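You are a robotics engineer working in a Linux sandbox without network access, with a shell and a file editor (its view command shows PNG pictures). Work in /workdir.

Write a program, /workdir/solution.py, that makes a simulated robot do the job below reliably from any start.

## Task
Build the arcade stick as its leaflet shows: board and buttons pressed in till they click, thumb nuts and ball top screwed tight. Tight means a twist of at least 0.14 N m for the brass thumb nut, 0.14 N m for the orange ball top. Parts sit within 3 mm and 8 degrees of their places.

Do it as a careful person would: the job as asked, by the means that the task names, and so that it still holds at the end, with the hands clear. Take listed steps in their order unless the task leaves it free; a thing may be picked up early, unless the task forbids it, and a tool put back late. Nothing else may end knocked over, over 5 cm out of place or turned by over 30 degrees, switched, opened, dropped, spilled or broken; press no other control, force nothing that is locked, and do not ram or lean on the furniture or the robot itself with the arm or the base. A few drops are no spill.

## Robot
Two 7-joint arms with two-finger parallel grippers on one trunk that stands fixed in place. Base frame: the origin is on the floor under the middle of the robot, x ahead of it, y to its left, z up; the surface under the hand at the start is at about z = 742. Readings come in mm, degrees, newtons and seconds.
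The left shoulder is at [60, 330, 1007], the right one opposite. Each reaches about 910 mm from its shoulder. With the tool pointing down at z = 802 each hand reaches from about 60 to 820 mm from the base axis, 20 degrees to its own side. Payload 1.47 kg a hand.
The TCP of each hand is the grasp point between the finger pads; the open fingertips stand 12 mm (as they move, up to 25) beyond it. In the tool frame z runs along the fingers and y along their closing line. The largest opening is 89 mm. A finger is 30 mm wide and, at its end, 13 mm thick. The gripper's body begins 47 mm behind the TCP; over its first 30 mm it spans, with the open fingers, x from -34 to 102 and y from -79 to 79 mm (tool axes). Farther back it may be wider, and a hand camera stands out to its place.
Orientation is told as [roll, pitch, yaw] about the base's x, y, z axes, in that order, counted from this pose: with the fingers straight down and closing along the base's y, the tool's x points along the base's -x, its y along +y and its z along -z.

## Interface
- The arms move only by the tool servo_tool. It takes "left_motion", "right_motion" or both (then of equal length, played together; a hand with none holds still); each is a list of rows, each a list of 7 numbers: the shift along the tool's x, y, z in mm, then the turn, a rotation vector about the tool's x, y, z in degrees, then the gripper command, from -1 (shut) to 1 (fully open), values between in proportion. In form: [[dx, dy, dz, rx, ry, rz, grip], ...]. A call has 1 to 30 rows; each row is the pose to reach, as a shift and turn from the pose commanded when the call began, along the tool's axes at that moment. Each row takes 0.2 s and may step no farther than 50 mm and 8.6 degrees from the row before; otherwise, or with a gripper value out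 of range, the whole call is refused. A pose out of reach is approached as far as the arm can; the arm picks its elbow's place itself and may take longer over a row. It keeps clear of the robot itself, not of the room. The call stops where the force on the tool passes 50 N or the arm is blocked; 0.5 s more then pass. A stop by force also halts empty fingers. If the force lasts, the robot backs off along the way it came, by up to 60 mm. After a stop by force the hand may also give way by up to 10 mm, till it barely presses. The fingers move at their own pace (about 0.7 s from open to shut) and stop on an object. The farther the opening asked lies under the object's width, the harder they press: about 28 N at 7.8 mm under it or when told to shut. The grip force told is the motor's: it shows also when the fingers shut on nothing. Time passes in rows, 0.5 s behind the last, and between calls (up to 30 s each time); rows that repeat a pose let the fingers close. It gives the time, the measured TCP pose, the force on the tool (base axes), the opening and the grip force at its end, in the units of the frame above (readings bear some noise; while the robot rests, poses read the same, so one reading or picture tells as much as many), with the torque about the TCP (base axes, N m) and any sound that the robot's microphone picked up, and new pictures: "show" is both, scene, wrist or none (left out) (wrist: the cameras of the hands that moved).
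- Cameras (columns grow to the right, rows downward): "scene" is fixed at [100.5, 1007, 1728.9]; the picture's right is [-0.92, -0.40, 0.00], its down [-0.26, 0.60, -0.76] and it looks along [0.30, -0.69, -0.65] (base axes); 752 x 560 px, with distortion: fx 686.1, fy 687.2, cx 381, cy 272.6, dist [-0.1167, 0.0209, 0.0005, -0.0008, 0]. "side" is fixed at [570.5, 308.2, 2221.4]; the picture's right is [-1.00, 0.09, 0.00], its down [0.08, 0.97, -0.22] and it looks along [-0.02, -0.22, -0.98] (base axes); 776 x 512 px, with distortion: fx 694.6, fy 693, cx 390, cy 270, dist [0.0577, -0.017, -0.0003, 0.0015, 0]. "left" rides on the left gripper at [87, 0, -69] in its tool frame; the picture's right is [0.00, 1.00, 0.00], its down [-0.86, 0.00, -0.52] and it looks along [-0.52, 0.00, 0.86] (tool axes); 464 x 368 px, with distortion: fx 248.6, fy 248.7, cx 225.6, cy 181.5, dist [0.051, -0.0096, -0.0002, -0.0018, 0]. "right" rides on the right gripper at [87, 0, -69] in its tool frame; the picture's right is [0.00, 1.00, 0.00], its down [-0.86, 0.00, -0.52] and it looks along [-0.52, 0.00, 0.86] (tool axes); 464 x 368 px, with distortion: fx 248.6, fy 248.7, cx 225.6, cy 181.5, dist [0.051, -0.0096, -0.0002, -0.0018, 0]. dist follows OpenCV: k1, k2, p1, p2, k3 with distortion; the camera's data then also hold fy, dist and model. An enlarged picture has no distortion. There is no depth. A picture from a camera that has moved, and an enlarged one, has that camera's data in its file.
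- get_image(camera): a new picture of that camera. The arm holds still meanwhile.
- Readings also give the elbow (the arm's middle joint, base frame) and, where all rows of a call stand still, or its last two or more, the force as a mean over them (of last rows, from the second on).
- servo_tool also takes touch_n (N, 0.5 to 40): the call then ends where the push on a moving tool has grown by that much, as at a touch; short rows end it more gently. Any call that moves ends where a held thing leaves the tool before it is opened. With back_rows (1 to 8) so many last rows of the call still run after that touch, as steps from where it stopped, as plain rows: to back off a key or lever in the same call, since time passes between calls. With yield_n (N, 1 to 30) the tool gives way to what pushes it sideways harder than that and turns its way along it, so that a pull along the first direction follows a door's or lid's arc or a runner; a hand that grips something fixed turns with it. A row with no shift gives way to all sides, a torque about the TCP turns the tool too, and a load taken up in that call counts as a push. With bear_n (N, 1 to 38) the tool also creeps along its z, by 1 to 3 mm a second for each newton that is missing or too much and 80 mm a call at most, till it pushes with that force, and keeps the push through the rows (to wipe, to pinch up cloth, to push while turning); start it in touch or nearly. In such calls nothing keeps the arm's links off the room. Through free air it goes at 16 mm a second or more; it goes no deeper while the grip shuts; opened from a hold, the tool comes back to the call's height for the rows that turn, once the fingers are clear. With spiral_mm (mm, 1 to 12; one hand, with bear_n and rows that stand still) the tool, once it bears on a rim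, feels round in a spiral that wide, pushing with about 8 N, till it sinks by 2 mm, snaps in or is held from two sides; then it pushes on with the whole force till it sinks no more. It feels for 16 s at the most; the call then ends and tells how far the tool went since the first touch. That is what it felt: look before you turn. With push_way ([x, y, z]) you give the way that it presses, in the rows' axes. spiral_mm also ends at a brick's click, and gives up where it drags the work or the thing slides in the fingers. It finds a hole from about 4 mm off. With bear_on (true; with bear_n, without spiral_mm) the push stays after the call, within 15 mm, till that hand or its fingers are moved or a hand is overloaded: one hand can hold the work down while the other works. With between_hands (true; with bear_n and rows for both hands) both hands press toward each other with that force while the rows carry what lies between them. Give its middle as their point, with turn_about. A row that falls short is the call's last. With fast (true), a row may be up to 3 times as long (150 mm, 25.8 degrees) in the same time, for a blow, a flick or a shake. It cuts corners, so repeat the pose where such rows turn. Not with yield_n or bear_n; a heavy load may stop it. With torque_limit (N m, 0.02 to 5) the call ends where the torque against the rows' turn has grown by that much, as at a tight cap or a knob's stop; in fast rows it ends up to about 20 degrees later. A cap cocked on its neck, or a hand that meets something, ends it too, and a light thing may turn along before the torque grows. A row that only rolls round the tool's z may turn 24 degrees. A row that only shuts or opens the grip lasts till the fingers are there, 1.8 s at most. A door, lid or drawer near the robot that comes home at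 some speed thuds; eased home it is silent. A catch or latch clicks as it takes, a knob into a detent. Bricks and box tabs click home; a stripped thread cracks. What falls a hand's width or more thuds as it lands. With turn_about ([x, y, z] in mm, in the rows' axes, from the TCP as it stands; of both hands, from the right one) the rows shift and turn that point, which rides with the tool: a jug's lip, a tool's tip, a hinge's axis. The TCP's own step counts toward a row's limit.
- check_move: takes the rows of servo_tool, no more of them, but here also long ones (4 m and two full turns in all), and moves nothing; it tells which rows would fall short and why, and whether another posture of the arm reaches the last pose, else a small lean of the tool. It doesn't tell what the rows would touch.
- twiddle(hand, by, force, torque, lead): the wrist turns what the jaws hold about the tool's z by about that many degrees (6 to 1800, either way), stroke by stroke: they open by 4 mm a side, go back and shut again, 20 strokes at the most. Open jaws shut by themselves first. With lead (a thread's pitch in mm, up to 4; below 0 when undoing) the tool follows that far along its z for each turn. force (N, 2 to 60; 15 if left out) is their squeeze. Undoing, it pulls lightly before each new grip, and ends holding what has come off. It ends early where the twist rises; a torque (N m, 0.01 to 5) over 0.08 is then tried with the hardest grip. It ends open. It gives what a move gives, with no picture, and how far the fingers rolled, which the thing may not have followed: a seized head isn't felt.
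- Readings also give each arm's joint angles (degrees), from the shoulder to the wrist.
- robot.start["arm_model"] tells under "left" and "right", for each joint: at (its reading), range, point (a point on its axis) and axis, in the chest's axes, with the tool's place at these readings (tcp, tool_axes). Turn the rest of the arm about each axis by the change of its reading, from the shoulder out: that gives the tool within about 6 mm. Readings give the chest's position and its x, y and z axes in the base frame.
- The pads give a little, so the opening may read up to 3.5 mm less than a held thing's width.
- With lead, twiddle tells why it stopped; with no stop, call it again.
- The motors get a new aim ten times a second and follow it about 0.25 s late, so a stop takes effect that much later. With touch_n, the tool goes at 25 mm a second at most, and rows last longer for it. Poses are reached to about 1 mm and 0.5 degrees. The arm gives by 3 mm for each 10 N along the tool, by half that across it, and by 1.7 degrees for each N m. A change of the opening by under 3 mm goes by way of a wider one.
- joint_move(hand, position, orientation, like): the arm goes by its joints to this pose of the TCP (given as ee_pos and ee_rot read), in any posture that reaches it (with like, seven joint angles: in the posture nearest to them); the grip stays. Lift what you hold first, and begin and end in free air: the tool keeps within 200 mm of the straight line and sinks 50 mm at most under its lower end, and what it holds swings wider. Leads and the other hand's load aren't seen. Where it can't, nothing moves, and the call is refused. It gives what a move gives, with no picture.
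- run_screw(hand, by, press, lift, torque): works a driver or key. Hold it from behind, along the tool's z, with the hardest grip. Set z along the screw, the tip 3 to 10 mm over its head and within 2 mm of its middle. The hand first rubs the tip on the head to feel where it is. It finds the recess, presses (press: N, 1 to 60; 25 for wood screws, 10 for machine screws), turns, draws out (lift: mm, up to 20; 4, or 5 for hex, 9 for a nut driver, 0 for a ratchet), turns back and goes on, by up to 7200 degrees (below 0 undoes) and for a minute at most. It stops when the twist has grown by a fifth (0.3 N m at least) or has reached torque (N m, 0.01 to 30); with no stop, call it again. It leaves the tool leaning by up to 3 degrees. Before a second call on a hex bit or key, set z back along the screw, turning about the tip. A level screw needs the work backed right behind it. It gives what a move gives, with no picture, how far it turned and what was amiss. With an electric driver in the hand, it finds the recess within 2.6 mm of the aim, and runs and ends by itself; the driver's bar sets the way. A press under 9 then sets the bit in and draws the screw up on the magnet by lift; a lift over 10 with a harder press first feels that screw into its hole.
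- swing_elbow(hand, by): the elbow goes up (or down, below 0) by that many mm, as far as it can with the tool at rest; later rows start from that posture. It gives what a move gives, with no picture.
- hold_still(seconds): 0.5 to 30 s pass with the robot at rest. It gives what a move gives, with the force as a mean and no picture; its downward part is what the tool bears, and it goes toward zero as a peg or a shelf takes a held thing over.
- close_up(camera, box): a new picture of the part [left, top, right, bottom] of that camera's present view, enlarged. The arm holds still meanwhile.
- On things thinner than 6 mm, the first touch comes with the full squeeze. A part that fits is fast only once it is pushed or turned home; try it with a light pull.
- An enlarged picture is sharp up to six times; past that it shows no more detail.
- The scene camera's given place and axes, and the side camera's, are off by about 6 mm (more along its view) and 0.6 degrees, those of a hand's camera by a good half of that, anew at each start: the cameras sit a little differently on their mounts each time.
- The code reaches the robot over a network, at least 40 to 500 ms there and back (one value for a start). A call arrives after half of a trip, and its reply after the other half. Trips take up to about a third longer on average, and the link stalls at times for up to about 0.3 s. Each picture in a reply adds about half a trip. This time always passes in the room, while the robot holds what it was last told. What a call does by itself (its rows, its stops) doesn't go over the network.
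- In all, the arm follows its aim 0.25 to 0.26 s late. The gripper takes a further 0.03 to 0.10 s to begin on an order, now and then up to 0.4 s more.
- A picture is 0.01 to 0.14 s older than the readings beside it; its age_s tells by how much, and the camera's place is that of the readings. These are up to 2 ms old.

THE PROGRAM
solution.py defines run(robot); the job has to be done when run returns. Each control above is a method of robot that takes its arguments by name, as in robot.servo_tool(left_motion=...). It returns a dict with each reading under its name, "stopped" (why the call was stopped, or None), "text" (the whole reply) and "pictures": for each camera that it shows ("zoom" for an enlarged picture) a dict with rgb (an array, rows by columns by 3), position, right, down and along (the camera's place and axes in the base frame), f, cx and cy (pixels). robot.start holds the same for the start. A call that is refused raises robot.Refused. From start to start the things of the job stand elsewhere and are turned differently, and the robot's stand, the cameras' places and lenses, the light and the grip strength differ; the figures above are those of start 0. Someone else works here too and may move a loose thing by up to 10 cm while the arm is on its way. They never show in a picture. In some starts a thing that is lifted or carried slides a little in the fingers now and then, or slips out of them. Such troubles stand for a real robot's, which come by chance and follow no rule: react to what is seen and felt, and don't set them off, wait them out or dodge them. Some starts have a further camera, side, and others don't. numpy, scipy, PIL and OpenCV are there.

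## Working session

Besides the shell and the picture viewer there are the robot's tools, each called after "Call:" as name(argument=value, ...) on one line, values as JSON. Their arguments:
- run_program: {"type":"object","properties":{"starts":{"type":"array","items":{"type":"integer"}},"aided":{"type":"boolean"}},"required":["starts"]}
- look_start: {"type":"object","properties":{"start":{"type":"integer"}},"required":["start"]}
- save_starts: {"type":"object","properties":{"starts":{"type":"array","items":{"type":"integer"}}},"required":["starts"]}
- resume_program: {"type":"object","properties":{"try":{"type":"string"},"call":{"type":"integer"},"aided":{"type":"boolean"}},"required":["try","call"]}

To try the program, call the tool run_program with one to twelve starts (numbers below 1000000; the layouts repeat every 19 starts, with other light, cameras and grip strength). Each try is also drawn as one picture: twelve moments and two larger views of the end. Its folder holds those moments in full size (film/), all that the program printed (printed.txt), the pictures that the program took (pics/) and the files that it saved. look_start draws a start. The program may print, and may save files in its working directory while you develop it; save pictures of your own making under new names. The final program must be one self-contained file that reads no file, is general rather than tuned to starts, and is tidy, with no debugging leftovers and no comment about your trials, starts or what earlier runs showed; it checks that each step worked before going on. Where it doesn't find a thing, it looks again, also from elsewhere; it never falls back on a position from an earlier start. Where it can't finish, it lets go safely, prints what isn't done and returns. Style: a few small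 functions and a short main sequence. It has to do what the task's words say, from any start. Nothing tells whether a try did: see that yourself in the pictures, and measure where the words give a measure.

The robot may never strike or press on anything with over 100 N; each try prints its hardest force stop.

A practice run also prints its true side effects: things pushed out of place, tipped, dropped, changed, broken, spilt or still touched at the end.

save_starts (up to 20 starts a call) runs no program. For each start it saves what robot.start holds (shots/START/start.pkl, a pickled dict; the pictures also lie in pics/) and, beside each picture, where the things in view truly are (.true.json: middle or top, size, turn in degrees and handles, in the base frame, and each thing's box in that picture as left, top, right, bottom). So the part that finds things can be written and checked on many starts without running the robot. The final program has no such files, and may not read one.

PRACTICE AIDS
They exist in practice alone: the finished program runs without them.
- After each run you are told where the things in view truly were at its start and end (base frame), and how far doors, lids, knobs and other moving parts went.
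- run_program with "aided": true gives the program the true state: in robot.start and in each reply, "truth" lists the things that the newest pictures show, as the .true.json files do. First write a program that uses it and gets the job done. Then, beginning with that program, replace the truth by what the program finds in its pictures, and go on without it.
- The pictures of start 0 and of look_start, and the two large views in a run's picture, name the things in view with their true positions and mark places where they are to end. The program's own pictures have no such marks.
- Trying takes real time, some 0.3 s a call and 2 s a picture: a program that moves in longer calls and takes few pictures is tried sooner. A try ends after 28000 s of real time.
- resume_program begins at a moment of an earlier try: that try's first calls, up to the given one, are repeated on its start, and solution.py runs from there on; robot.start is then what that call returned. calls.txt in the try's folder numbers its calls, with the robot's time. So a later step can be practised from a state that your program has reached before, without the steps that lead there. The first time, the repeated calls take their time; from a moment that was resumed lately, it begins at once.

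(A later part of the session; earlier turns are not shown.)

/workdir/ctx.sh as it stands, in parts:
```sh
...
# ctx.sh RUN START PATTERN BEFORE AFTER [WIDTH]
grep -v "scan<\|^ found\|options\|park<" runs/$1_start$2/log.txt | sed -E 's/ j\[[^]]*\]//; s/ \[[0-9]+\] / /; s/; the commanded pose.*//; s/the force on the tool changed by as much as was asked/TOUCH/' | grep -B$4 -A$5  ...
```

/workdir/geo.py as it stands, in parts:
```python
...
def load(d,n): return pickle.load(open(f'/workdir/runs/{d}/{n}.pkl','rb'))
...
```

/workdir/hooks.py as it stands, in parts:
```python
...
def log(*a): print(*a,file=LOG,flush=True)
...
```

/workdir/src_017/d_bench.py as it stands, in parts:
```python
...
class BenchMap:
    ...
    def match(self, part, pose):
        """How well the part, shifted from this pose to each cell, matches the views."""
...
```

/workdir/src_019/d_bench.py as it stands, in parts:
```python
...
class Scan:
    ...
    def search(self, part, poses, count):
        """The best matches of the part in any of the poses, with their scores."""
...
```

```bash
cd /workdir && awk '/STEP 2/{f=1} /STEP 3/{f=0} f' runs/019_start23/log.txt | grep -v "scan<\|^ found" | sed -E 's/; the commanded pose.*//; s/ \[[0-9]+\] / /' | awk '/    check /{n++; if(n>3) next} {print}' | cut -c1-230 | head -60
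```

```text
STEP 2 top panel (0, 0, 50.0) t355 cpu 67
   options inspect [(0, 'l', 90, 0), (0, 'l', 105, 0), (0, 'l', 120, 0), (0, 'l', 135, 0)]
    t361 r travel<go_to_best [447.5, 173.9, 970.7] [0.1, -0.1, -90.1] F[0.8, 1.2, 1.0] o88.9 j[34, 37, 28, 68, -17, 79, -28] 
   options inspect [(0, 'l', 90, 0), (0, 'l', 105, 0), (0, 'l', 120, 0), (0, 'l', 135, 0)]
    t366 r travel<go_to_best [528.0, 96.4, 973.2] [0.1, -0.2, -179.9] F[-0.4, 0.2, 0.0] o88.9 j[35, 34, 12, 69, -7, 78, 46] 
  k019_id_top q 0.91 [448.28, 93.74, 762.0] yaw -89.6 tilt 0.0 moved [0.28, -0.26, 0.0]
   options take [(46, 'l', 56, 45, True), (46, 'r', 56, 45, True), (88, 'l', -33, 45, True), (88, 'r', -33, 45, True)]
    t372 r park<use<go_to_best [349.2, -520.2, 1006.0] [0.0, -0.1, -103.2] F[-0.6, 0.2, 0.0] o88.9 j[3, -30, -30, 134, -15, 73, -96] 
    t377 l travel<go_to_best [445.2, 89.9, 828.7] [0.2, 45.0, 56.0] F[-0.5, -0.4, -0.2] o88.8 j[124, -70, -101, 121, -29, 57, -85] 
    t378 l work_fingers<take<mount<mount [445.1, 89.9, 828.7] [0.2, 44.9, 56.0] F[0.4, -0.2, 0.6] o47.1 j[124, -70, -101, 121, -29, 57, -85] 
  k020_take_top q 0.84 [448.79, 94.12, 762.0] yaw -89.7 tilt 0.0 moved [0.5, 0.38, -0.0]
    t381 l settle<close_on<take [445.8, 92.1, 795.8] [-0.1, 45.2, 55.4] F[-0.2, 0.8, -0.1] o47.1 j[126, -72, -105, 121, -32, 55, -87] 
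    t383 l lower<close_on<take [445.2, 91.8, 783.4] [-0.1, 45.2, 55.4] F[1.0, -0.2, 0.4] o47.1 j[126, -73, -107, 121, -32, 54, -88] 
    t385 l work_fingers<close_on<take<mount [445.3, 91.8, 784.4] [-0.1, 45.3, 55.4] F[-1.2, 0.1, 1.9] o35.7 j[126, -73, -107, 121, -32, 54, -88] 
    t386 l close_on<take<mount [445.1, 92.5, 812.9] [-0.1, 45.3, 55.4] F[-0.3, 0.3, -1.5] o34.9 j[125, -71, -103, 121, -30, 57, -87] 
  k021_check_grasp_top q 0.83 [449.11, 95.59, 790.5] yaw -91.6 tilt 0.0 moved [0.53, 0.77, -0.0]
      free q 0.86 [449.08, 95.49, 790.3] yaw -91.6 tilt 0.1 moved [0.5, 0.68, -0.2]
   options insert [(0, 'l', 53, 45)]
    check left_ left hand would fall short: row 5, 6, 7, 8, 9, 10, 11, 12, 13, 14 (row 5: joint 1 at its end (1 is at the shoulder); short by 28.0 mm and 0.0 degrees; another posture of the arm reaches the last pose)
SETBACK no hand can get there
   options set_down [(260, 'l', 75, 45), (260, 'l', 90, 45), (260, 'l', 105, 45), (260, 'l', 120, 45)]
    t408 l travel<go_to_best [618.8, -104.4, 809.2] [-0.1, 45.5, 75.0] F[0.2, 0.5, 0.0] o34.0 j[168, -80, -111, 73, -28, 48, -71] stopped in row 17 (left hand): the force on the tool changed by as much as was asked
SETBACK the left hand didn't get there: stopped in row 17 (left hand): the force on the tool changed by as much as was asked
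   options set_down [(260, 'l', 75, 45), (260, 'l', 90, 45), (260, 'l', 105, 45), (260, 'l', 120, 45)]
    t425 l travel<go_to_best [619.9, -105.5, 819.4] [-0.1, 45.5, 104.9] F[-0.6, 0.4, 0.5] o33.3 j[168, -63, -125, 96, -33, 12, -34] stopped in row 17 (left hand): the force on the tool changed by as much as was asked
SETBACK the left hand didn't get there: stopped in row 17 (left hand): the force on the tool changed by as much as was asked
   options set_down [(260, 'l', 75, 45), (260, 'l', 90, 45), (260, 'l', 105, 45), (260, 'l', 120, 45)]
    t441 l travel<go_to_best [623.5, -100.9, 874.3] [-0.6, 45.3, 179.4] F[0.5, 0.8, -1.2] o33.0 j[174, -75, -97, 94, -121, 81, 92] 
    t444 l travel<go_to_best [625.2, -102.1, 818.4] [0.0, 45.5, -179.6] F[1.0, -0.2, 1.6] o33.0 j[175, -78, -102, 93, -125, 78, 96] stopped in row 4 (left hand): the force on the tool changed by as much as was asked
SETBACK the left hand didn't get there: stopped in row 4 (left hand): the force on the tool changed by as much as was asked
   options set_down [(260, 'l', 75, 45), (260, 'l', 90, 45), (260, 'l', 105, 45), (260, 'l', 120, 45)]
    check left_ left hand would fall short: row 4, 5, 6, 7, 8, 9, 10, 11, 12, 13, 14 (row 4: joint 1 at its end (1 is at the shoulder); short by 1.0 mm and 12.0 degrees; another posture of the arm reaches the last pose)
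    t478 l travel<go_to_best [645.0, 394.5, 891.6] [0.3, 45.2, 120.1] F[-0.7, 0.0, -0.8] o32.2 j[97, -89, -88, 106, -58, 57, -46] 
    t484 l travel<go_to_best [720.8, 396.1, 832.2] [-0.5, 45.2, 119.7] F[-0.4, -0.8, -0.7] o0.1 j[111, -93, -92, 88, -59, 56, -52] stopped in row 6 (left hand): the held thing left the tool
SETBACK the left hand didn't get there: stopped in row 6 (left hand): the held thing left the tool
    t535 l park<use<scan [350.3, 519.2, 1007.7] [-0.1, 0.2, 103.2] F[0.1, 0.3, 0.4] o0.1 j[64, -80, -52, 128, -57, 111, -55] 
    t536 l park<use<scan [350.0, 520.0, 1006.6] [0.2, -0.4, 103.3] F[0.3, 0.1, -0.4] o0.1 j[64, -80, -52, 128, -57, 111, -55] 
    t537 l park<use<scan [349.9, 519.9, 1007.7] [0.2, -0.3, 103.3] F[0.3, -0.2, 0.8] o0.1 j[64, -80, -52, 128, -57, 111, -55] 
STEP 2 top panel (0, 0, 50.0) t585 cpu 104
   options inspect [(0, 'l', 0, 0), (0, 'l', 15, 0), (0, 'l', 30, 0), (0, 'l', -90, 0)]
    t621 r park<use<go_to_best [350.4, -519.3, 1006.1] [0.1, 0.0, -103.2] F[0.0, -0.5, 0.0] o88.4 j[47, -59, -54, 131, -44, 92, -68] 
    t622 r park<use<go_to_best [349.5, -520.8, 1007.1] [0.1, -0.1, -103.3] F[-0.1, 0.7, 0.3] o88.4 j[46, -59, -54, 131, -44, 92, -68] 
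    t627 l travel<go_to_best [655.5, 334.8, 962.1] [0.0, -0.1, 45.1] F[-0.2, -0.3, 0.0] o88.7 j[-4, 25, 4, 85, -2, 70, -134] 
   options inspect [(0, 'l', -90, 0), (0, 'l', -75, 0), (0, 'l', -60, 0), (0, 'l', -45, 0)]
    t633 l travel<go_to_best [686.1, 385.3, 980.8] [0.0, 20.1, 120.1] F[-0.1, 0.2, 0.9] o88.7 j[-10, 26, -1, 84, 22, 66, -80] 
    t635 l travel<go_to_best [724.2, 386.3, 979.2] [0.0, 20.1, 120.0] F[0.4, 0.0, -0.6] o88.7 j[-10, 34, -1, 71, 21, 70, -77] 
  k023_id_top q 0.09 [719.25, 387.65, 733.74] yaw 0.3 tilt 0.0 moved [-1.55, -8.45, -8.26]
SETBACK the top panel isn't where it was expected
   options inspect [(0, 'l', 0, 0), (0, 'l', 15, 0), (0, 'l', 30, 0), (0, 'l', 45, 0)]
    t641 l travel<go_to_best [683.6, 314.9, 982.1] [0.2, 0.0, 104.9] F[0.0, 0.7, 0.0] o88.7 j[-3, 32, 6, 72, -3, 77, -72] 
   options inspect [(0, 'l', 0, 0), (0, 'l', 15, 0), (0, 'l', 30, 0), (0, 'l', 45, 0)]
    t647 l travel<go_to_best [599.5, 343.6, 980.8] [0.1, 0.0, 45.0] F[0.7, -0.1, 0.1] o88.7 j[-6, 13, 5, 98, -1, 69, -136] 
  k024_id_top q 0.75 [667.46, 401.95, 753.28] yaw -14.3 tilt 0.0 moved [3.46, -2.05, -8.72]
   options take [(43, 'l', 131, 45, True), (43, 'r', 131, 45, True), (80, 'l', -49, 45, True), (80, 'r', -49, 45, True)]
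    t653 l travel<go_to_best [670.0, 397.4, 874.1] [-0.2, 44.9, 130.6] F[0.1, 0.6, -0.3] o88.7 j[-16, 26, -1, 108, 64, 46, -113] 
    t654 l travel<go_to_best [668.5, 398.0, 820.6] [0.1, 45.3, 131.3] F[-0.2, 0.6, 0.1] o88.7 j[-17, 32, 1, 108, 70, 43, -120] 
    t656 l work_fingers<take<mount<mount [668.3, 398.0, 820.6] [0.1, 45.3, 131.3] F[-0.1, -0.9, 0.0] o47.3 j[-17, 32, 1, 108, 70, 43, -120] 
  k025_take_top q 0.34 [667.45, 401.86, 753.28] yaw -14.4 tilt 0.0 moved [-0.01, -0.09, 0.0]
    t659 l settle<close_on<take [669.3, 397.3, 786.4] [0.0, 45.0, 130.9] F[-0.5, 0.7, -0.2] o47.3 j[-18, 36, 2, 106, 72, 42, -124] 
    t660 l lower<close_on<take [669.8, 397.6, 775.2] [0.0, 45.0, 130.9] F[-0.3, -0.3, 0.5] o47.3 j[-18, 38, 2, 106, 72, 41, -125] 
```

```bash
cd /workdir && cat > tw.py <<'E'
import re,glob,sys,numpy as np,collections
n=collections.Counter()
for f in sorted(glob.glob('runs/%s_start*/log.txt'%sys.argv[1])):
    last={}
    for l in open(f):
        m=re.match(r'    t(\d+) \[\d+\] (.) (\S+) (\[.*?\]) (\[.*?\]) .* j(\[.*?\])',l)
        if not m: continue
        j=eval(m[6]); a=m[2]
        if a in last and abs(j[2])>85>=abs(last[a][0][2]):
            print(f.split('/')[1][9:],m[1],a,last[a][1][:12],last[a][0],'->',m[3][:14],j,np.round(eval(m[4])).astype(int).tolist(),round(eval(m[5])[1]))
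        last[a]=(j,m[3])
E
python3 tw.py 019 | cut -c1-170 | head -60; python3 -c "
import pickle
s=pickle.load(open('/workdir/shots/0/start.pkl','rb'))['arm_model']
print(s['left']['range'],s['right']['range'])"
```

```text
20 127 r calibrate<ca [102, 33, -67, 96, 32, 72, 18] -> park<use<surve [116, 28, -153, 134, 13, 72, -121] [353, -520, 1005] 0
20 2082 r travel<go_to [58, -26, -67, 139, -29, 55, -109] -> travel<go_to_b [78, -14, -94, 140, -21, 41, -105] [450, -439, 832] 0
21 73 r scan<scan<su [74, 17, -72, 106, 17, 70, -155] -> scan<scan<surv [103, -20, -108, 104, -20, 71, -127] [559, -450, 988] 0
21 135 r calibrate<ca [92, 41, -67, 87, 38, 77, 16] -> park<use<surve [115, 29, -154, 135, 13, 72, -122] [346, -520, 1006] 0
21 360 l park<use<go_ [37, -50, -51, 132, -37, 85, -75] -> travel<go_to_b [116, -54, -100, 137, -15, 54, -101] [354, 113, 828] 45
21 639 l park<use<go_ [43, -54, -54, 131, -40, 88, -72] -> travel<go_to_b [147, -47, -112, 96, -46, 70, -104] [608, 153, 880] 0
21 704 l settle<inser [164, -75, -85, 121, -74, 86, -43] -> lower<feel_in [164, -76, -86, 121, -76, 86, -43] [312, -66, 828] 0
21 718 l travel<go_to [169, -61, -81, 110, -60, 88, 10] -> travel<go_to_b [162, -61, -88, 120, -64, 78, 33] [312, -66, 864] 0
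21 2139 r scan<scan<su [110, -38, -62, 126, -34, 76, -112] -> scan<scan<surv [145, -37, -102, 94, -37, 79, -118] [560, -111, 987] 0
21 2199 r scan<scan<su [50, -49, -60, 129, -41, 83, 56] -> travel<go_to_b [120, -41, -99, 114, -45, 66, 41] [554, -250, 889] 0
21 2239 r travel<go_to [113, -54, -84, 135, -60, 69, -28] -> settle<insert< [114, -54, -86, 134, -60, 69, -28] [444, -186, 845] 0
21 2261 r travel<go_to [112, -47, -84, 134, -53, 65, -2] -> settle<press<f [113, -46, -88, 135, -55, 62, -1] [443, -186, 843] 0
21 2420 l travel<go_to [102, 33, -59, 95, 30, 69, -39] -> travel<go_to_b [146, 23, -138, 145, 19, 54, -96] [410, 274, 903] 0
23 76 r scan<scan<su [73, 16, -71, 106, 16, 69, -154] -> scan<scan<surv [105, -21, -109, 103, -21, 71, -127] [562, -450, 986] 0
23 140 r calibrate<ca [75, 49, -63, 72, 42, 83, 18] -> park<use<surve [118, 28, -156, 135, 12, 72, -121] [350, -520, 1007] 0
23 377 l park<use<go_ [46, -58, -54, 131, -43, 92, -68] -> travel<go_to_b [124, -70, -101, 121, -29, 57, -85] [445, 90, 829] 45
23 499 l scan<scan<su [122, -56, -64, 125, -48, 89, -101] -> scan<scan<surv [144, -53, -88, 92, -53, 90, -109] [560, 110, 986] 0
23 511 l scan<scan<su [97, -57, -82, 96, -56, 93, -106] -> scan<scan<surv [87, -31, -93, 105, -32, 76, 19] [531, 510, 988] 0
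23 754 r park<use<go_ [49, -62, -54, 131, -46, 95, -66] -> travel<go_to_b [140, -40, -97, 108, -42, 72, -79] [519, -98, 930] 0
23 2659 l park<use<go_ [36, -48, -52, 132, -36, 84, -76] -> travel<go_to_b [116, -11, -100, 128, -14, 51, -95] [497, 221, 889] 0
24 74 r scan<scan<su [48, 19, -70, 104, 19, 71, -156] -> scan<scan<surv [62, 41, -97, 108, 42, 81, -34] [530, -450, 987] 0
24 120 r calibrate<ca [115, 59, -80, 104, 62, 74, 12] -> calibrate<cali [123, 57, -86, 119, 62, 72, 9] [365, 45, 846] 0
24 129 r calibrate<ca [96, 52, -85, 92, 52, 85, 7] -> park<use<surve [117, 28, -154, 134, 12, 72, -121] [351, -520, 1008] 0
24 243 l scan<scan<su [107, -36, -61, 127, -32, 75, -115] -> scan<scan<surv [147, -34, -106, 94, -33, 78, -120] [560, 110, 986] 0
24 549 r travel<go_to [154, -52, -79, 102, 130, -91, -176] -> travel<go_to_b [147, -44, -91, 93, 136, -87, -137] [448, -196, 1006] 0
24 564 l park<use<sca [-25, -25, -7, 135, -3, 71, -107] -> travel<go_to_b [-60, -32, 129, 126, 45, -5, -4] [353, -203, 893] 45
24 613 l scan<scan<su [-10, 37, 61, 81, -33, 80, 39] -> scan<scan<surv [-52, 17, 103, 116, -17, 68, 34] [390, 10, 988] 0
24 735 r close_on<tak [19, 11, -17, 130, 30, 79, -158] -> travel<go_to_b [56, -50, -92, 175, -71, 6, -18] [368, -234, 853] 45
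24 2154 r close_on<tak [71, 32, -65, 124, 39, 49, -3] -> travel<go_to_b [154, 27, -121, 147, 29, 51, -89] [358, -136, 874] 0
28 72 r scan<scan<su [42, 16, -62, 103, 14, 70, -153] -> scan<scan<surv [65, 18, -88, 111, 20, 70, -19] [530, -450, 988] 0
28 83 r scan<scan<su [78, 36, -67, 87, 33, 80, 0] -> scan<scan<surv [142, 26, -111, 121, 25, 71, -1] [391, -50, 987] 0
28 109 r calibrate<ca [108, 23, -64, 124, 28, 48, -140] -> calibrate<cali [134, 23, -96, 129, 46, 52, -75] [387, 19, 916] 15
28 116 r calibrate<ca [118, 52, -84, 120, 58, 68, 10] -> calibrate<cali [124, 50, -91, 131, 57, 66, 9] [386, -56, 847] 0
28 376 l park<use<go_ [43, -55, -54, 131, -41, 89, -71] -> travel<go_to_b [142, -36, -108, 110, -39, 63, -85] [538, 122, 885] 0
29 41 l scan<scan<su [76, 34, -64, 87, 30, 78, 1] -> scan<scan<surv [147, 22, -115, 121, 21, 69, 3] [390, 51, 988] 0
29 82 r scan<scan<su [48, 18, -69, 104, 18, 70, -155] -> scan<scan<surv [64, 39, -96, 109, 39, 79, -32] [529, -449, 987] 0
29 93 r scan<scan<su [82, 50, -84, 85, 49, 88, -9] -> scan<scan<surv [128, 49, -110, 119, 46, 85, -17] [388, -51, 988] 0
29 138 r calibrate<ca [101, 39, -69, 91, 38, 76, 15] -> park<use<surve [117, 29, -155, 135, 12, 72, -121] [350, -519, 1007] 0
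29 195 r travel<go_to [-13, -38, 44, 137, 26, 74, -73] -> travel<go_to_b [-73, -26, 106, 107, 15, 84, -34] [392, -53, 946] -20
29 355 r travel<go_to [-31, -35, 49, 148, 30, 60, -18] -> travel<go_to_b [-57, -23, 117, 100, 22, 71, -80] [246, 172, 977] 0
29 371 l park<use<go_ [20, -37, -42, 134, -25, 77, -86] -> travel<go_to_b [106, -20, -90, 150, 31, 50, -132] [303, 116, 830] 45
29 408 l travel<go_to [94, 53, -76, 65, 52, 95, 32] -> park<use<go_to [118, 27, -156, 134, 12, 72, -121] [352, 520, 1006] 0
30 81 r scan<scan<su [49, 18, -70, 105, 18, 70, -155] -> scan<scan<surv [62, 41, -96, 108, 41, 81, -34] [532, -449, 988] 0
30 1192 l park<use<go_ [36, -48, -51, 132, -35, 84, -76] -> travel<go_to_b [134, -31, -117, 111, -33, 59, -88] [577, 245, 876] 0
31 30 l scan<scan<su [45, 17, -66, 104, 17, 70, -154] -> scan<scan<surv [64, 32, -93, 109, 34, 75, -29] [530, 451, 986] 0
31 41 l scan<scan<su [83, 45, -79, 87, 44, 85, -7] -> scan<scan<surv [130, 43, -109, 119, 41, 81, -13] [389, 50, 986] 0
31 111 r calibrate<ca [115, -42, -49, 137, -31, 75, -11] -> calibrate<cali [175, -26, -90, 112, -28, 70, -62] [192, 137, 975] 0
31 499 r scan<scan<su [76, 20, -71, 103, 20, 71, -156] -> scan<scan<surv [105, -18, -107, 106, -18, 70, -129] [558, -410, 986] 0
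31 747 l work_fingers [84, -22, -83, 154, 25, 50, -131] -> settle<close_o [100, -24, -99, 154, 24, 45, -134] [322, 183, 796] 45
31 870 r scan<scan<su [126, -35, -72, 120, -34, 75, -115] -> scan<scan<surv [158, -40, -106, 87, -39, 82, -118] [557, -50, 988] 0
31 2668 l travel<go_to [38, 54, 63, 64, -47, 86, -104] -> park<use<go_to [-123, 72, 126, 129, -52, 104, -59] [349, 520, 1007] 0
32 31 l scan<scan<su [47, 19, -69, 104, 19, 70, -156] -> scan<scan<surv [63, 41, -97, 109, 41, 80, -34] [530, 448, 987] 0
32 280 l travel<go_to [11, 22, 59, 98, -19, 71, -30] -> travel<go_to_b [-30, 13, 101, 116, -14, 67, -89] [255, -90, 984] 0
32 386 l close_on<tak [6, 3, -6, 147, 34, 68, -157] -> travel<go_to_b [-38, -27, 103, 133, 160, -5, -118] [338, -44, 873] 45
32 456 r settle<inser [110, -30, -83, 154, -157, 9, 117] -> lower<feel_in [118, -35, -94, 154, -158, 15, 112] [336, -58, 815] 45
32 2223 l park<use<go_ [49, -60, -55, 130, -45, 94, -67] -> travel<go_to_b [119, -51, -94, 114, -54, 72, -89] [552, 253, 878] 0
33 28 l scan<scan<su [49, 19, -70, 104, 19, 71, -156] -> scan<scan<surv [62, 41, -96, 108, 41, 80, -34] [530, 450, 987] 0
33 76 r scan<scan<su [48, 19, -70, 104, 19, 70, -155] -> scan<scan<surv [63, 40, -97, 109, 40, 80, -34] [528, -451, 987] 0
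33 87 r scan<scan<su [83, 50, -85, 85, 50, 89, -10] -> scan<scan<surv [126, 51, -109, 118, 47, 86, -18] [391, -50, 986] 0
33 128 r calibrate<ca [105, 50, -79, 86, 50, 84, 10] -> park<use<surve [116, 29, -154, 134, 13, 72, -121] [349, -519, 1009] 0
[[-175.0, 175.0], [-116.0, 118.0], [-175.0, 175.0], [-3.0, 181.0], [-175.0, 175.0], [-95.0, 178.0], [-175.0, 175.0]] [[-175.0, 175.0], [-116.0, 118.0], [-175.0, 175.0], [-3.0, 181.0], [-175.0, 175.0], [-95.0, 178.0], [-175.0, 175.0]]
```

```bash
cd /workdir && awk '/STEP 3/{f=1} /STEP 4/{f=0} f' runs/019_start20/log.txt | grep -E "twiddle|bear|_id_|follow|work_f" | sed -E 's/ j\[[^]]*\]//; s/ \[[0-9]+\] / /' | cut -c1-250 | tail -26; echo;  awk '/STEP 4/{f=1} /STEP 5/{f=0} f' runs/019_start30/log.txt | grep -E "twiddle|bear|_id_|follow" | sed -E 's/ \[[0-9]+\] / /' | cut -c1-250 | tail -16
```

```text
  k027_follow_case_top q 0.60 [341.75, -184.88, 792.0] yaw -93.3 tilt 0.0 moved [0.0, -0.34, 0.0] in case [0.3, 0.0, 50.0]
    t436 r work_fingers<let_go<release<insert [417.1, -71.6, 828.3] [0.3, -0.3, -63.2] F[-0.4, 0.2, 0.1] o32.1 
  k029_follow_case_top q 0.62 [341.62, -184.77, 792.0] yaw -93.4 tilt 0.0 moved [-0.13, 0.11, 0.0] in case [-0.1, -0.1, 50.0]
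  k030_id_thumb q 0.88 [416.81, -70.46, 799.63] yaw -63.4 tilt 0.0 moved [0.35, 0.55, 0.63] in case [-118.6, 68.3, 57.6]
    t452 r work_fingers<screw<fasten<mount [417.5, -69.8, 828.9] [-0.1, 0.2, -134.2] F[-0.4, 1.0, -0.5] o21.7 
    t453 r bear<screw<fasten<mount [417.5, -69.8, 828.9] [-0.1, 0.2, -134.2] F[-0.8, -0.5, 2.6] o21.7 
    t513 r twiddle<tighten<screw<fasten [416.8, -71.2, 825.7] [0.1, 0.4, 55.4] F[0.0, 0.7, 0.0] o33.5 fingers rolled: 1070.0 | strokes: 7
    t581 r twiddle<tighten<screw<fasten [418.0, -70.6, 823.4] [0.5, -0.3, 65.1] F[-0.5, 0.6, -0.5] o33.0 fingers rolled: 1070.0 | strokes: 7
    t605 r twiddle<tighten<screw<fasten [418.0, -70.5, 823.4] [-0.5, 0.5, -145.7] F[-0.1, 0.2, -0.7] o33.0 fingers rolled: 76.0 | strokes: 2 | stopped: the twist at the wrist rose to the torque asked for
    t623 r twiddle<tighten<screw<fasten [417.8, -71.8, 823.0] [0.1, -0.6, 94.9] F[-0.5, -0.5, 0.0] o33.6 fingers rolled: 180.0 | strokes: 3
    t656 r twiddle<tighten<screw<fasten [417.4, -71.6, 823.1] [-0.5, 0.5, -118.7] F[-0.1, 0.3, 0.3] o33.0 fingers rolled: 213.0 | strokes: 4 | stopped: the twist at the wrist rose to the torque asked for
    t665 r twiddle<tighten<screw<fasten [418.0, -71.7, 822.9] [0.5, -0.4, 61.7] F[0.4, 0.0, 0.9] o33.0 fingers rolled: 180.0 | strokes: 2
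    t666 r work_fingers<let_go<screw<fasten [418.0, -71.7, 822.9] [0.5, -0.4, 61.7] F[-0.2, 0.6, -0.2] o42.7 
  k031_follow_case_top q 0.68 [342.52, -184.27, 792.0] yaw -93.8 tilt 0.0 moved [0.11, 1.64, -0.0] in case [-1.6, 0.0, 50.0]
  k032_id_thumb q 0.86 [417.83, -70.64, 794.36] yaw -93.8 tilt 0.0 moved [-0.32, 0.37, -0.64] in case [-118.4, 67.7, 52.4]
    t693 l work_fingers<screw<fasten<mount [417.8, -70.7, 823.9] [-0.1, 0.1, 121.7] F[-0.6, 0.5, 1.0] o21.1 
    t695 l bear<screw<fasten<mount [417.8, -70.7, 823.9] [-0.1, 0.1, 121.8] F[-0.5, 1.3, 2.7] o21.1 
    t720 l twiddle<tighten<screw<fasten [418.0, -70.8, 824.2] [0.0, -0.2, 117.8] F[0.7, -1.3, -0.1] o32.9 fingers rolled: 184.0 | strokes: 4 | stopped: the twist at the wrist rose to the torque asked for
    t729 l twiddle<tighten<screw<fasten [418.1, -70.4, 824.4] [0.0, 0.2, -62.0] F[-0.1, 0.3, 0.6] o32.9 fingers rolled: 180.0 | strokes: 2
    t748 l twiddle<tighten<screw<fasten [417.9, -70.4, 824.4] [0.3, 0.0, 116.2] F[-1.1, 0.2, 0.3] o32.9 fingers rolled: 2.0 | strokes: 2 | stopped: the twist at the wrist rose to the torque asked for
    t757 l twiddle<tighten<screw<fasten [418.5, -69.8, 824.2] [-0.5, -0.1, -63.8] F[-0.7, -0.7, 0.2] o32.9 fingers rolled: 180.0 | strokes: 2
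    t792 l twiddle<tighten<screw<fasten [417.8, -70.0, 825.2] [-0.2, 0.2, 25.8] F[0.6, 0.1, 0.4] o32.9 fingers rolled: 267.0 | strokes: 4 | stopped: the twist at the wrist rose to the torque asked for
    t826 l twiddle<tighten<screw<fasten [418.2, -70.1, 825.4] [0.1, 0.3, 24.5] F[0.2, -0.2, -0.8] o32.9 fingers rolled: 150.0 | strokes: 5 | stopped: the twist at the wrist rose to the torque asked for
    t827 l work_fingers<let_go<screw<fasten [418.2, -70.1, 825.4] [0.1, 0.3, 24.6] F[-0.4, 0.2, -0.6] o43.0 
  k033_follow_case_top q 0.70 [342.68, -183.83, 792.0] yaw -93.8 tilt 0.0 moved [0.09, -0.3, 0.0] in case [0.3, 0.1, 50.0]
  k034_id_thumb q 0.84 [418.44, -70.04, 794.55] yaw -93.8 tilt 0.0 moved [0.18, 0.49, -0.45] in case [-118.5, 68.2, 52.5]

  k038_follow_case_top q 0.69 [320.06, -284.09, 792.0] yaw -92.6 tilt 0.0 moved [-0.09, 0.1, 0.0] in case [-0.1, -0.1, 50.0]
  k039_id_thumb q 0.86 [257.9, -162.46, 799.45] yaw 42.4 tilt 0.0 moved [0.43, 0.82, 0.45] in case [-118.7, -67.6, 57.4]
    t759 l bear<screw<fasten<mount [257.9, -162.9, 829.1] [0.3, -0.2, 102.2] F[1.3, 1.5, 1.8] o21.5 j[41, 24, 29, 112, -15, 47, 1] 
    t819 l twiddle<tighten<screw<fasten [257.3, -162.5, 826.8] [0.2, 0.1, -78.3] F[0.9, 0.1, -0.8] o32.8 j[16, 38, 59, 111, -40, 55, -163] fingers rolled: 1080.0 | strokes: 7
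    t887 l twiddle<tighten<screw<fasten [257.3, -162.1, 825.7] [0.0, -0.4, -78.8] F[-0.7, -0.3, -0.3] o32.8 j[16, 38, 59, 111, -40, 54, -164] fingers rolled: 1080.0 | strokes: 7
    t947 l twiddle<tighten<screw<fasten [257.3, -161.9, 827.4] [-0.8, -0.2, 10.7] F[-0.3, -1.1, -0.2] o32.8 j[28, 28, 44, 113, -26, 48, -83] fingers rolled: 599.0 | strokes: 6
    t1022 l twiddle<tighten<screw<fasten [256.9, -162.5, 829.3] [-0.3, 0.4, 97.5] F[0.2, 0.2, 0.6] o32.8 j[42, 24, 29, 113, -16, 46, -3] fingers rolled: 390.0 | strokes: 10
  k040_follow_case_top q 0.73 [319.35, -283.68, 792.0] yaw -92.4 tilt 0.0 moved [-1.01, 0.54, 0.0] in case [-0.5, -1.0, 50.0]
  k041_id_thumb q 0.87 [256.95, -162.34, 794.29] yaw -92.4 tilt 0.0 moved [0.62, 0.61, -0.71] in case [-118.6, -67.4, 52.3]
    t1053 r bear<screw<fasten<mount [257.0, -162.1, 824.3] [0.0, 0.3, -129.5] F[-0.3, -0.2, 1.0] o22.0 j[-8, -44, 57, 166, 48, 53, -45] 
    t1087 r twiddle<tighten<screw<fasten [256.6, -162.2, 823.7] [0.0, 0.0, -59.7] F[0.2, 0.0, -0.6] o34.2 j[43, -28, -3, 170, -2, 38, -78] fingers rolled: 191.0 | strokes: 4 | stopped: the twist at the wrist rose to the torque asked for
    t1097 r twiddle<tighten<screw<fasten [256.9, -162.7, 823.3] [-0.1, -0.1, 120.3] F[0.1, 0.8, 0.7] o32.7 j[12, -32, 34, 169, 27, 42, 81] fingers rolled: 180.0 | strokes: 2
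    t1160 r twiddle<tighten<screw<fasten [256.4, -162.0, 820.2] [0.0, -0.6, -61.6] F[-0.6, -0.7, 0.8] o33.6 j[43, -27, -2, 170, -3, 38, -75] fingers rolled: 596.0 | strokes: 7 | stopped: the twist at the wrist rose to the torque asked for
    t1172 r twiddle<tighten<screw<fasten [256.4, -161.9, 820.1] [0.1, -0.4, -70.3] F[0.0, -0.1, 0.4] o32.5 j[42, -27, -1, 170, -1, 38, -68] fingers rolled: 2.0 | strokes: 2 | stopped: the twist at the wrist rose to the torque asked for
  k042_follow_case_top q 0.67 [318.97, -283.49, 792.0] yaw -92.4 tilt 0.0 moved [0.67, 0.25, 0.0] in case [-0.3, 0.7, 50.0]
  k043_id_thumb q 0.89 [256.7, -162.16, 795.08] yaw -92.4 tilt 0.0 moved [0.79, 0.62, 0.08] in case [-118.7, -67.2, 53.1]
```

```bash
cd /workdir && for s in 24 31 33; do echo "== $s"; awk '/STEP 2/{f=1} /STEP 3/{f=0} f' runs/019_start$s/log.txt | grep -E "close_on<take|_id_|check_grasp|left the tool|lower<feel|    check|bear|^STEP" | grep -v "settle<\|lower<close\|SETBACK" | sed -E 's/; the commanded pose.*//; s/ \[[0-9]+\] / /; s/ F\[[^]]*\]//; s/stopped in //; s/hand would fall short//; s/moved.*in case/case/' | awk '/    check /{n++; if(n>2) next} {print}' | cut -c1-170; done
```

```text
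== 24
STEP 2 top panel (0, 0, 50.0) t503 cpu 125
  k023_id_top q 0.93 [381.86, 63.85, 762.0] yaw -90.2 tilt 0.0 moved [-0.14, -0.15, 0.0]
    t523 r work_fingers<close_on<take<mount [371.0, 49.6, 784.6] [0.4, 45.2, -124.6] o35.1 j[10, 34, 43, 152, 15, -45, -32] 
    t525 r close_on<take<mount [370.0, 49.3, 812.3] [0.3, 45.0, -124.6] o35.1 j[7, 27, 46, 154, 16, -40, -30] 
  k025_check_grasp_top q 0.91 [380.81, 62.03, 789.64] yaw -91.7 tilt 0.2 moved [-0.03, -1.3, -0.0]
  k026_check_grasp_top q 0.92 [365.17, -215.78, 832.01] yaw 174.7 tilt 0.1 case [20.6, -0.4, 90.0]
    t537 r lower<feel_in [352.8, -204.6, 814.7] [0.4, 45.2, 141.8] o35.1 j[35, 27, 31, 146, 106, -61, -9] 
    check right right : row 5, 6, 7 (row 5: joint 6, 7 at its end (1 is at the shoulder); short by 6.0 mm and 5.0 degrees; another posture of the arm reaches the last pos
  k027_id_top q 0.92 [364.8, -216.38, 792.0] yaw 174.8 tilt 0.0 case [20.0, -0.1, 50.0]
    t572 l work_fingers<close_on<take<mount [353.3, -205.0, 814.9] [0.0, 45.1, 140.2] o35.1 j[-80, -37, 152, 124, 41, -18, -1] 
    t574 l close_on<take<mount [353.0, -204.5, 843.3] [0.0, 44.9, 140.1] o35.1 j[-74, -35, 144, 125, 43, -13, -3] 
  k029_check_grasp_top q 0.87 [364.51, -216.06, 820.34] yaw 173.3 tilt 0.2 case [20.3, 0.3, 78.3]
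    t577 l travel<go_to_best [355.2, -208.2, 892.8] [0.5, 45.2, 126.1] o0.2 j[-72, -28, 140, 115, 102, 1, -78] row 7 (left hand): the held thing left the tool
STEP 2 top panel (0, 0, 50.0) t670 cpu 162
  k031_id_top q 0.00 [363.26, -210.85, 737.8] yaw -0.3 tilt 0.0 case [25.3, 2.0, -4.2]
  k032_id_top q 0.90 [364.07, -214.87, 792.0] yaw 176.8 tilt 0.0 case [21.4, 0.8, 50.0]
    t726 r work_fingers<close_on<take<mount [361.8, -211.3, 814.3] [0.2, 45.1, -37.7] o35.6 j[19, 16, -17, 130, 32, 76, -161] 
    t728 r close_on<take<mount [360.9, -211.9, 844.0] [0.2, 45.1, -37.7] o35.6 j[19, 11, -17, 130, 30, 79, -158] 
  k034_check_grasp_top q 0.95 [363.58, -215.68, 821.7] yaw 175.2 tilt 0.0 case [20.6, 1.2, 79.7]
  k035_check_grasp_top q 0.92 [363.72, -236.68, 830.11] yaw 85.0 tilt 0.1 case [-0.3, -0.8, 88.1]
    t743 r lower<feel_in [367.2, -234.1, 814.8] [0.9, 45.1, -128.0] o35.2 j[83, -28, -114, 175, -62, -22, -26] 
  k036_id_top q 0.90 [363.61, -236.79, 792.0] yaw 84.7 tilt 0.0 case [-0.5, -0.7, 50.0]
== 31
STEP 2 top panel (0, 0, 50.0) t725 cpu 221
  k029_id_top q 0.86 [323.63, 186.71, 762.0] yaw -82.8 tilt 0.0 moved [-0.37, 0.71, -0.0]
    t751 l work_fingers<close_on<take<mount [322.3, 184.7, 784.2] [0.7, 45.0, 62.8] o35.6 j[106, -26, -105, 153, 22, 43, -133] 
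    t753 l close_on<take<mount [320.6, 184.5, 813.9] [0.7, 45.0, 62.7] o35.6 j[93, -22, -92, 153, 26, 49, -133] 
  k031_check_grasp_top q 0.86 [323.83, 187.91, 791.7] yaw -84.9 tilt 0.0 moved [1.98, 1.17, -0.0]
  k032_check_grasp_top q 0.83 [326.74, -189.27, 832.18] yaw -9.6 tilt 0.2 case [19.3, -2.0, 90.2]
    t763 l lower<feel_in [327.1, -191.5, 814.5] [0.8, 45.3, 137.9] o35.6 j[113, 42, -44, 108, 157, -3, -114] 
    check left_ left : row 4, 5, 6, 7 (row 4: joint 7 at its end (1 is at the shoulder); short by 19.0 mm and 14.0 degrees; another posture of the arm reaches the last po
    check left_ left : row 4, 5, 6, 7 (row 4: joint 7 at its end (1 is at the shoulder); short by 36.0 mm and 34.0 degrees; another posture of the arm reaches the last po
  k033_id_top q 0.62 [324.12, -187.37, 792.0] yaw -9.9 tilt 0.0 case [20.7, 0.9, 50.0]
    t804 l work_fingers<close_on<take<mount [335.8, -193.2, 816.1] [-0.1, 45.1, 46.5] o14.9 j[26, 37, 27, 104, 42, 46, -117] 
    t806 l close_on<take<mount [335.4, -192.2, 845.7] [0.1, 45.0, 46.7] o13.2 j[26, 34, 27, 104, 42, 49, -114] 
  k035_check_grasp_top q 0.28 [331.02, -190.76, 821.62] yaw -10.7 tilt 0.2 case [18.6, -6.5, 79.6]
    t809 l travel<go_to_best [328.2, -195.7, 892.7] [1.3, 46.6, 85.3] o0.2 j[26, 18, 36, 122, 74, 18, -106] row 10 (left hand): the held thing left the tool
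STEP 2 top panel (0, 0, 50.0) t898 cpu 256
  k037_id_top q 0.05 [324.06, -201.59, 735.33] yaw 1.0 tilt 0.0 moved [-4.14, -5.89, -6.67]
  k038_id_top q 0.69 [307.45, -177.17, 799.08] yaw 39.0 tilt 0.0 case [28.0, 19.0, 57.1]
    t964 l work_fingers<close_on<take<mount [326.3, -177.5, 823.3] [-0.2, 45.0, 4.3] o34.9 j[53, 52, -7, 68, 39, 92, -139] 
    t966 l close_on<take<mount [326.6, -176.4, 849.8] [-0.1, 45.0, 4.3] o34.9 j[52, 50, -7, 68, 38, 94, -138] 
  k040_check_grasp_top q 0.25 [311.82, -175.24, 825.59] yaw 37.6 tilt 0.1 case [30.6, 15.1, 83.6]
  k041_check_grasp_top q 0.48 [321.12, -209.98, 831.96] yaw 81.2 tilt 0.2 case [-2.0, 0.0, 90.0]
    t977 l lower<feel_in [336.7, -196.1, 831.7] [6.3, 51.1, 49.9] o33.8 j[53, 38, -9, 97, 64, 69, -125] row 6 (left hand): the force on the tool changed by as much as was
    t979 l lower<feel_in [336.8, -196.3, 831.8] [6.3, 50.9, 49.8] o33.8 j[53, 38, -8, 97, 63, 69, -125] row 4 (left hand): the force on the tool changed by as much as was
    t983 l bear<feel_in<insert<mount [337.8, -197.3, 816.8] [5.4, 51.9, 48.6] o33.4 j[52, 40, -7, 96, 64, 68, -127] the left tool went since the first touch: [0.8, -0.8, 
  k042_id_top q 0.72 [321.99, -209.66, 792.0] yaw 80.7 tilt 0.0 case [-1.6, -0.8, 50.0]
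== 33
STEP 2 top panel (0, 0, 50.0) t321 cpu 66
  k019_id_top q 0.89 [288.14, 151.76, 762.0] yaw -89.7 tilt 0.0 moved [0.14, -0.24, 0.0]
    t340 r work_fingers<close_on<take<mount [277.9, 140.3, 784.3] [0.2, 45.5, -124.6] o35.6 j[-78, -33, 146, 147, -1, -38, 25] 
    t341 r close_on<take<mount [277.5, 139.7, 812.6] [0.1, 45.3, -124.6] o35.6 j[-75, -27, 143, 149, -1, -34, 23] 
  k021_check_grasp_top q 0.89 [288.18, 152.57, 790.24] yaw -91.7 tilt 0.2 moved [0.51, 1.43, -0.0]
  k022_check_grasp_top q 0.83 [315.53, -168.79, 831.14] yaw 7.5 tilt 0.1 case [20.6, -1.6, 89.1]
    t353 r lower<feel_in [328.4, -178.7, 814.2] [0.1, 45.9, -24.9] o35.6 j[-139, -53, 137, 107, -132, -88, -6] 
  k023_id_top q 0.88 [313.62, -170.25, 792.0] yaw 8.1 tilt 0.0 case [19.4, 0.5, 50.0]
    check right right : row 5, 6, 7, 8, 9, 10, 11, 12, 13, 14, 15, 16, 17, 18, 19, 20, 21 (row 5: the arm would meet the robot's body; short by 13.0 mm and 8.0 degrees; a
    t390 l work_fingers<close_on<take<mount [346.5, -166.8, 815.9] [-0.5, 45.1, 7.6] o7.8 j[24, 57, 35, 72, 9, 82, -124] 
    t392 l close_on<take<mount [346.1, -165.8, 843.9] [-0.2, 45.0, 7.8] o7.8 j[24, 54, 36, 72, 10, 84, -122] 
  k025_check_grasp_top q 0.86 [314.2, -170.32, 819.95] yaw 7.8 tilt 0.2 case [19.3, -0.1, 77.9]
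    t394 l travel<go_to_best [334.8, -163.8, 892.8] [0.2, 45.0, 36.3] o0.0 j[14, 33, 38, 101, 29, 60, -112] row 9 (left hand): the held thing left the tool
STEP 2 top panel (0, 0, 50.0) t480 cpu 101
  k027_id_top q 0.07 [328.85, -167.19, 750.53] yaw -0.2 tilt 0.0 case [20.4, -15.0, 8.5]
  k028_id_top q 0.91 [317.35, -170.47, 792.0] yaw 8.1 tilt 0.0 case [18.7, -3.2, 50.0]
    check right right : row 17, 18, 19, 20, 21 (row 17: the arm would meet the robot's body; short by 0.0 mm and 4.0 degrees; another posture of the arm reaches the last 
    t542 l work_fingers<close_on<take<mount [316.1, -184.9, 816.1] [-0.2, 44.8, 8.3] o7.4 j[42, 50, 11, 75, 29, 82, -132] 
    t543 l close_on<take<mount [315.7, -185.3, 845.2] [0.3, 45.1, 8.7] o7.4 j[41, 48, 12, 74, 29, 85, -130] 
  k030_check_grasp_top q 0.87 [317.31, -170.9, 821.17] yaw 8.4 tilt 0.5 case [18.3, -3.1, 79.2]
  k031_check_grasp_top q 0.89 [316.61, -188.48, 831.93] yaw 97.6 tilt 0.2 case [0.9, -0.0, 89.9]
    t553 l lower<feel_in [331.9, -192.0, 816.1] [-0.1, 44.9, 97.6] o7.4 j[51, 25, 14, 117, 117, 10, -135] row 11 (left hand): the force on the tool changed by as much as 
  k032_id_top q 0.82 [317.57, -189.92, 792.0] yaw 97.6 tilt 0.0 case [-0.6, -0.8, 50.0]
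```

```bash
cd /workdir && python3 - <<'E'
import re,glob,collections
C=collections.Counter(); N=collections.Counter(); why=collections.Counter()
for f in glob.glob('runs/019_start*/log.txt'):
    cur=None; first=False
    for l in open(f):
        if l.startswith('   options'): cur=l.split()[1]; N[cur]+=1; first=True
        elif l.startswith('    check') and first:
            C[cur]+=1; first=False; m=re.search(r'\(row \d+: ([^;(]*)',l); why[cur,m[1][:28] if m else l[:60],'another posture' in l]+=1
print(N,C)
for k,v in why.most_common(): print(v,k)
E
grep -h "follow_case_case" runs/019_start*/log.txt | awk '{print $3, $(NF-7), $(NF-6)}' | tr '\n' ';'
```

```text
Counter({'inspect': 1200, 'take': 266, 'insert': 238, 'press': 113, 'screw': 61, 'set_down': 34}) Counter({'inspect': 21, 'set_down': 11, 'take': 9, 'insert': 2})
11 ('set_down', 'joint 1 at its end ', True)
9 ('inspect', 'joint 1 at its end ', True)
9 ('inspect', 'the arm would meet the other', False)
5 ('take', 'joint 1 at its end ', True)
2 ('insert', 'joint 1 at its end ', True)
2 ('take', 'the arm would meet the robot', True)
1 ('inspect', 'joint 3, 5, 7 at its end ', True)
1 ('inspect', 'joint 7 at its end ', True)
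1 ('take', 'the arm would meet the other', True)
1 ('inspect', 'joint 6, 7 at its end ', True)
1 ('take', 'the arm is stretched', True)
0.38 [0.01, 0.52,;0.27 [-0.43, -0.18,;0.44 [-0.37, 0.51,;0.39 [0.24, 0.64,;0.46 [0.3, 0.31,;0.50 [0.36, -0.42,;0.35 [-0.19, 0.41,;0.46 [-0.01, -0.19,;0.34 [-0.23, 0.51,;0.30 [-0.51, -1.48,;0.43 [0.04, -0.16,;0.45 [0.24, -0.09,;0.37 [0.34, -0.11,;0.34 [-0.11, 0.02,;0.43 [1.38, 0.59,;0.38 [0.24, -0.49,;0.46 [0.25, -0.0,;0.43 [0.58, -0.01,;0.39 [-0.38, 0.22,;0.40 [-0.21, 0.35,;0.39 [0.25, 0.01,;0.24 [6.8, -8.25,;0.27 [-0.28, 0.21,;0.35 [-0.43, 1.08,;
```

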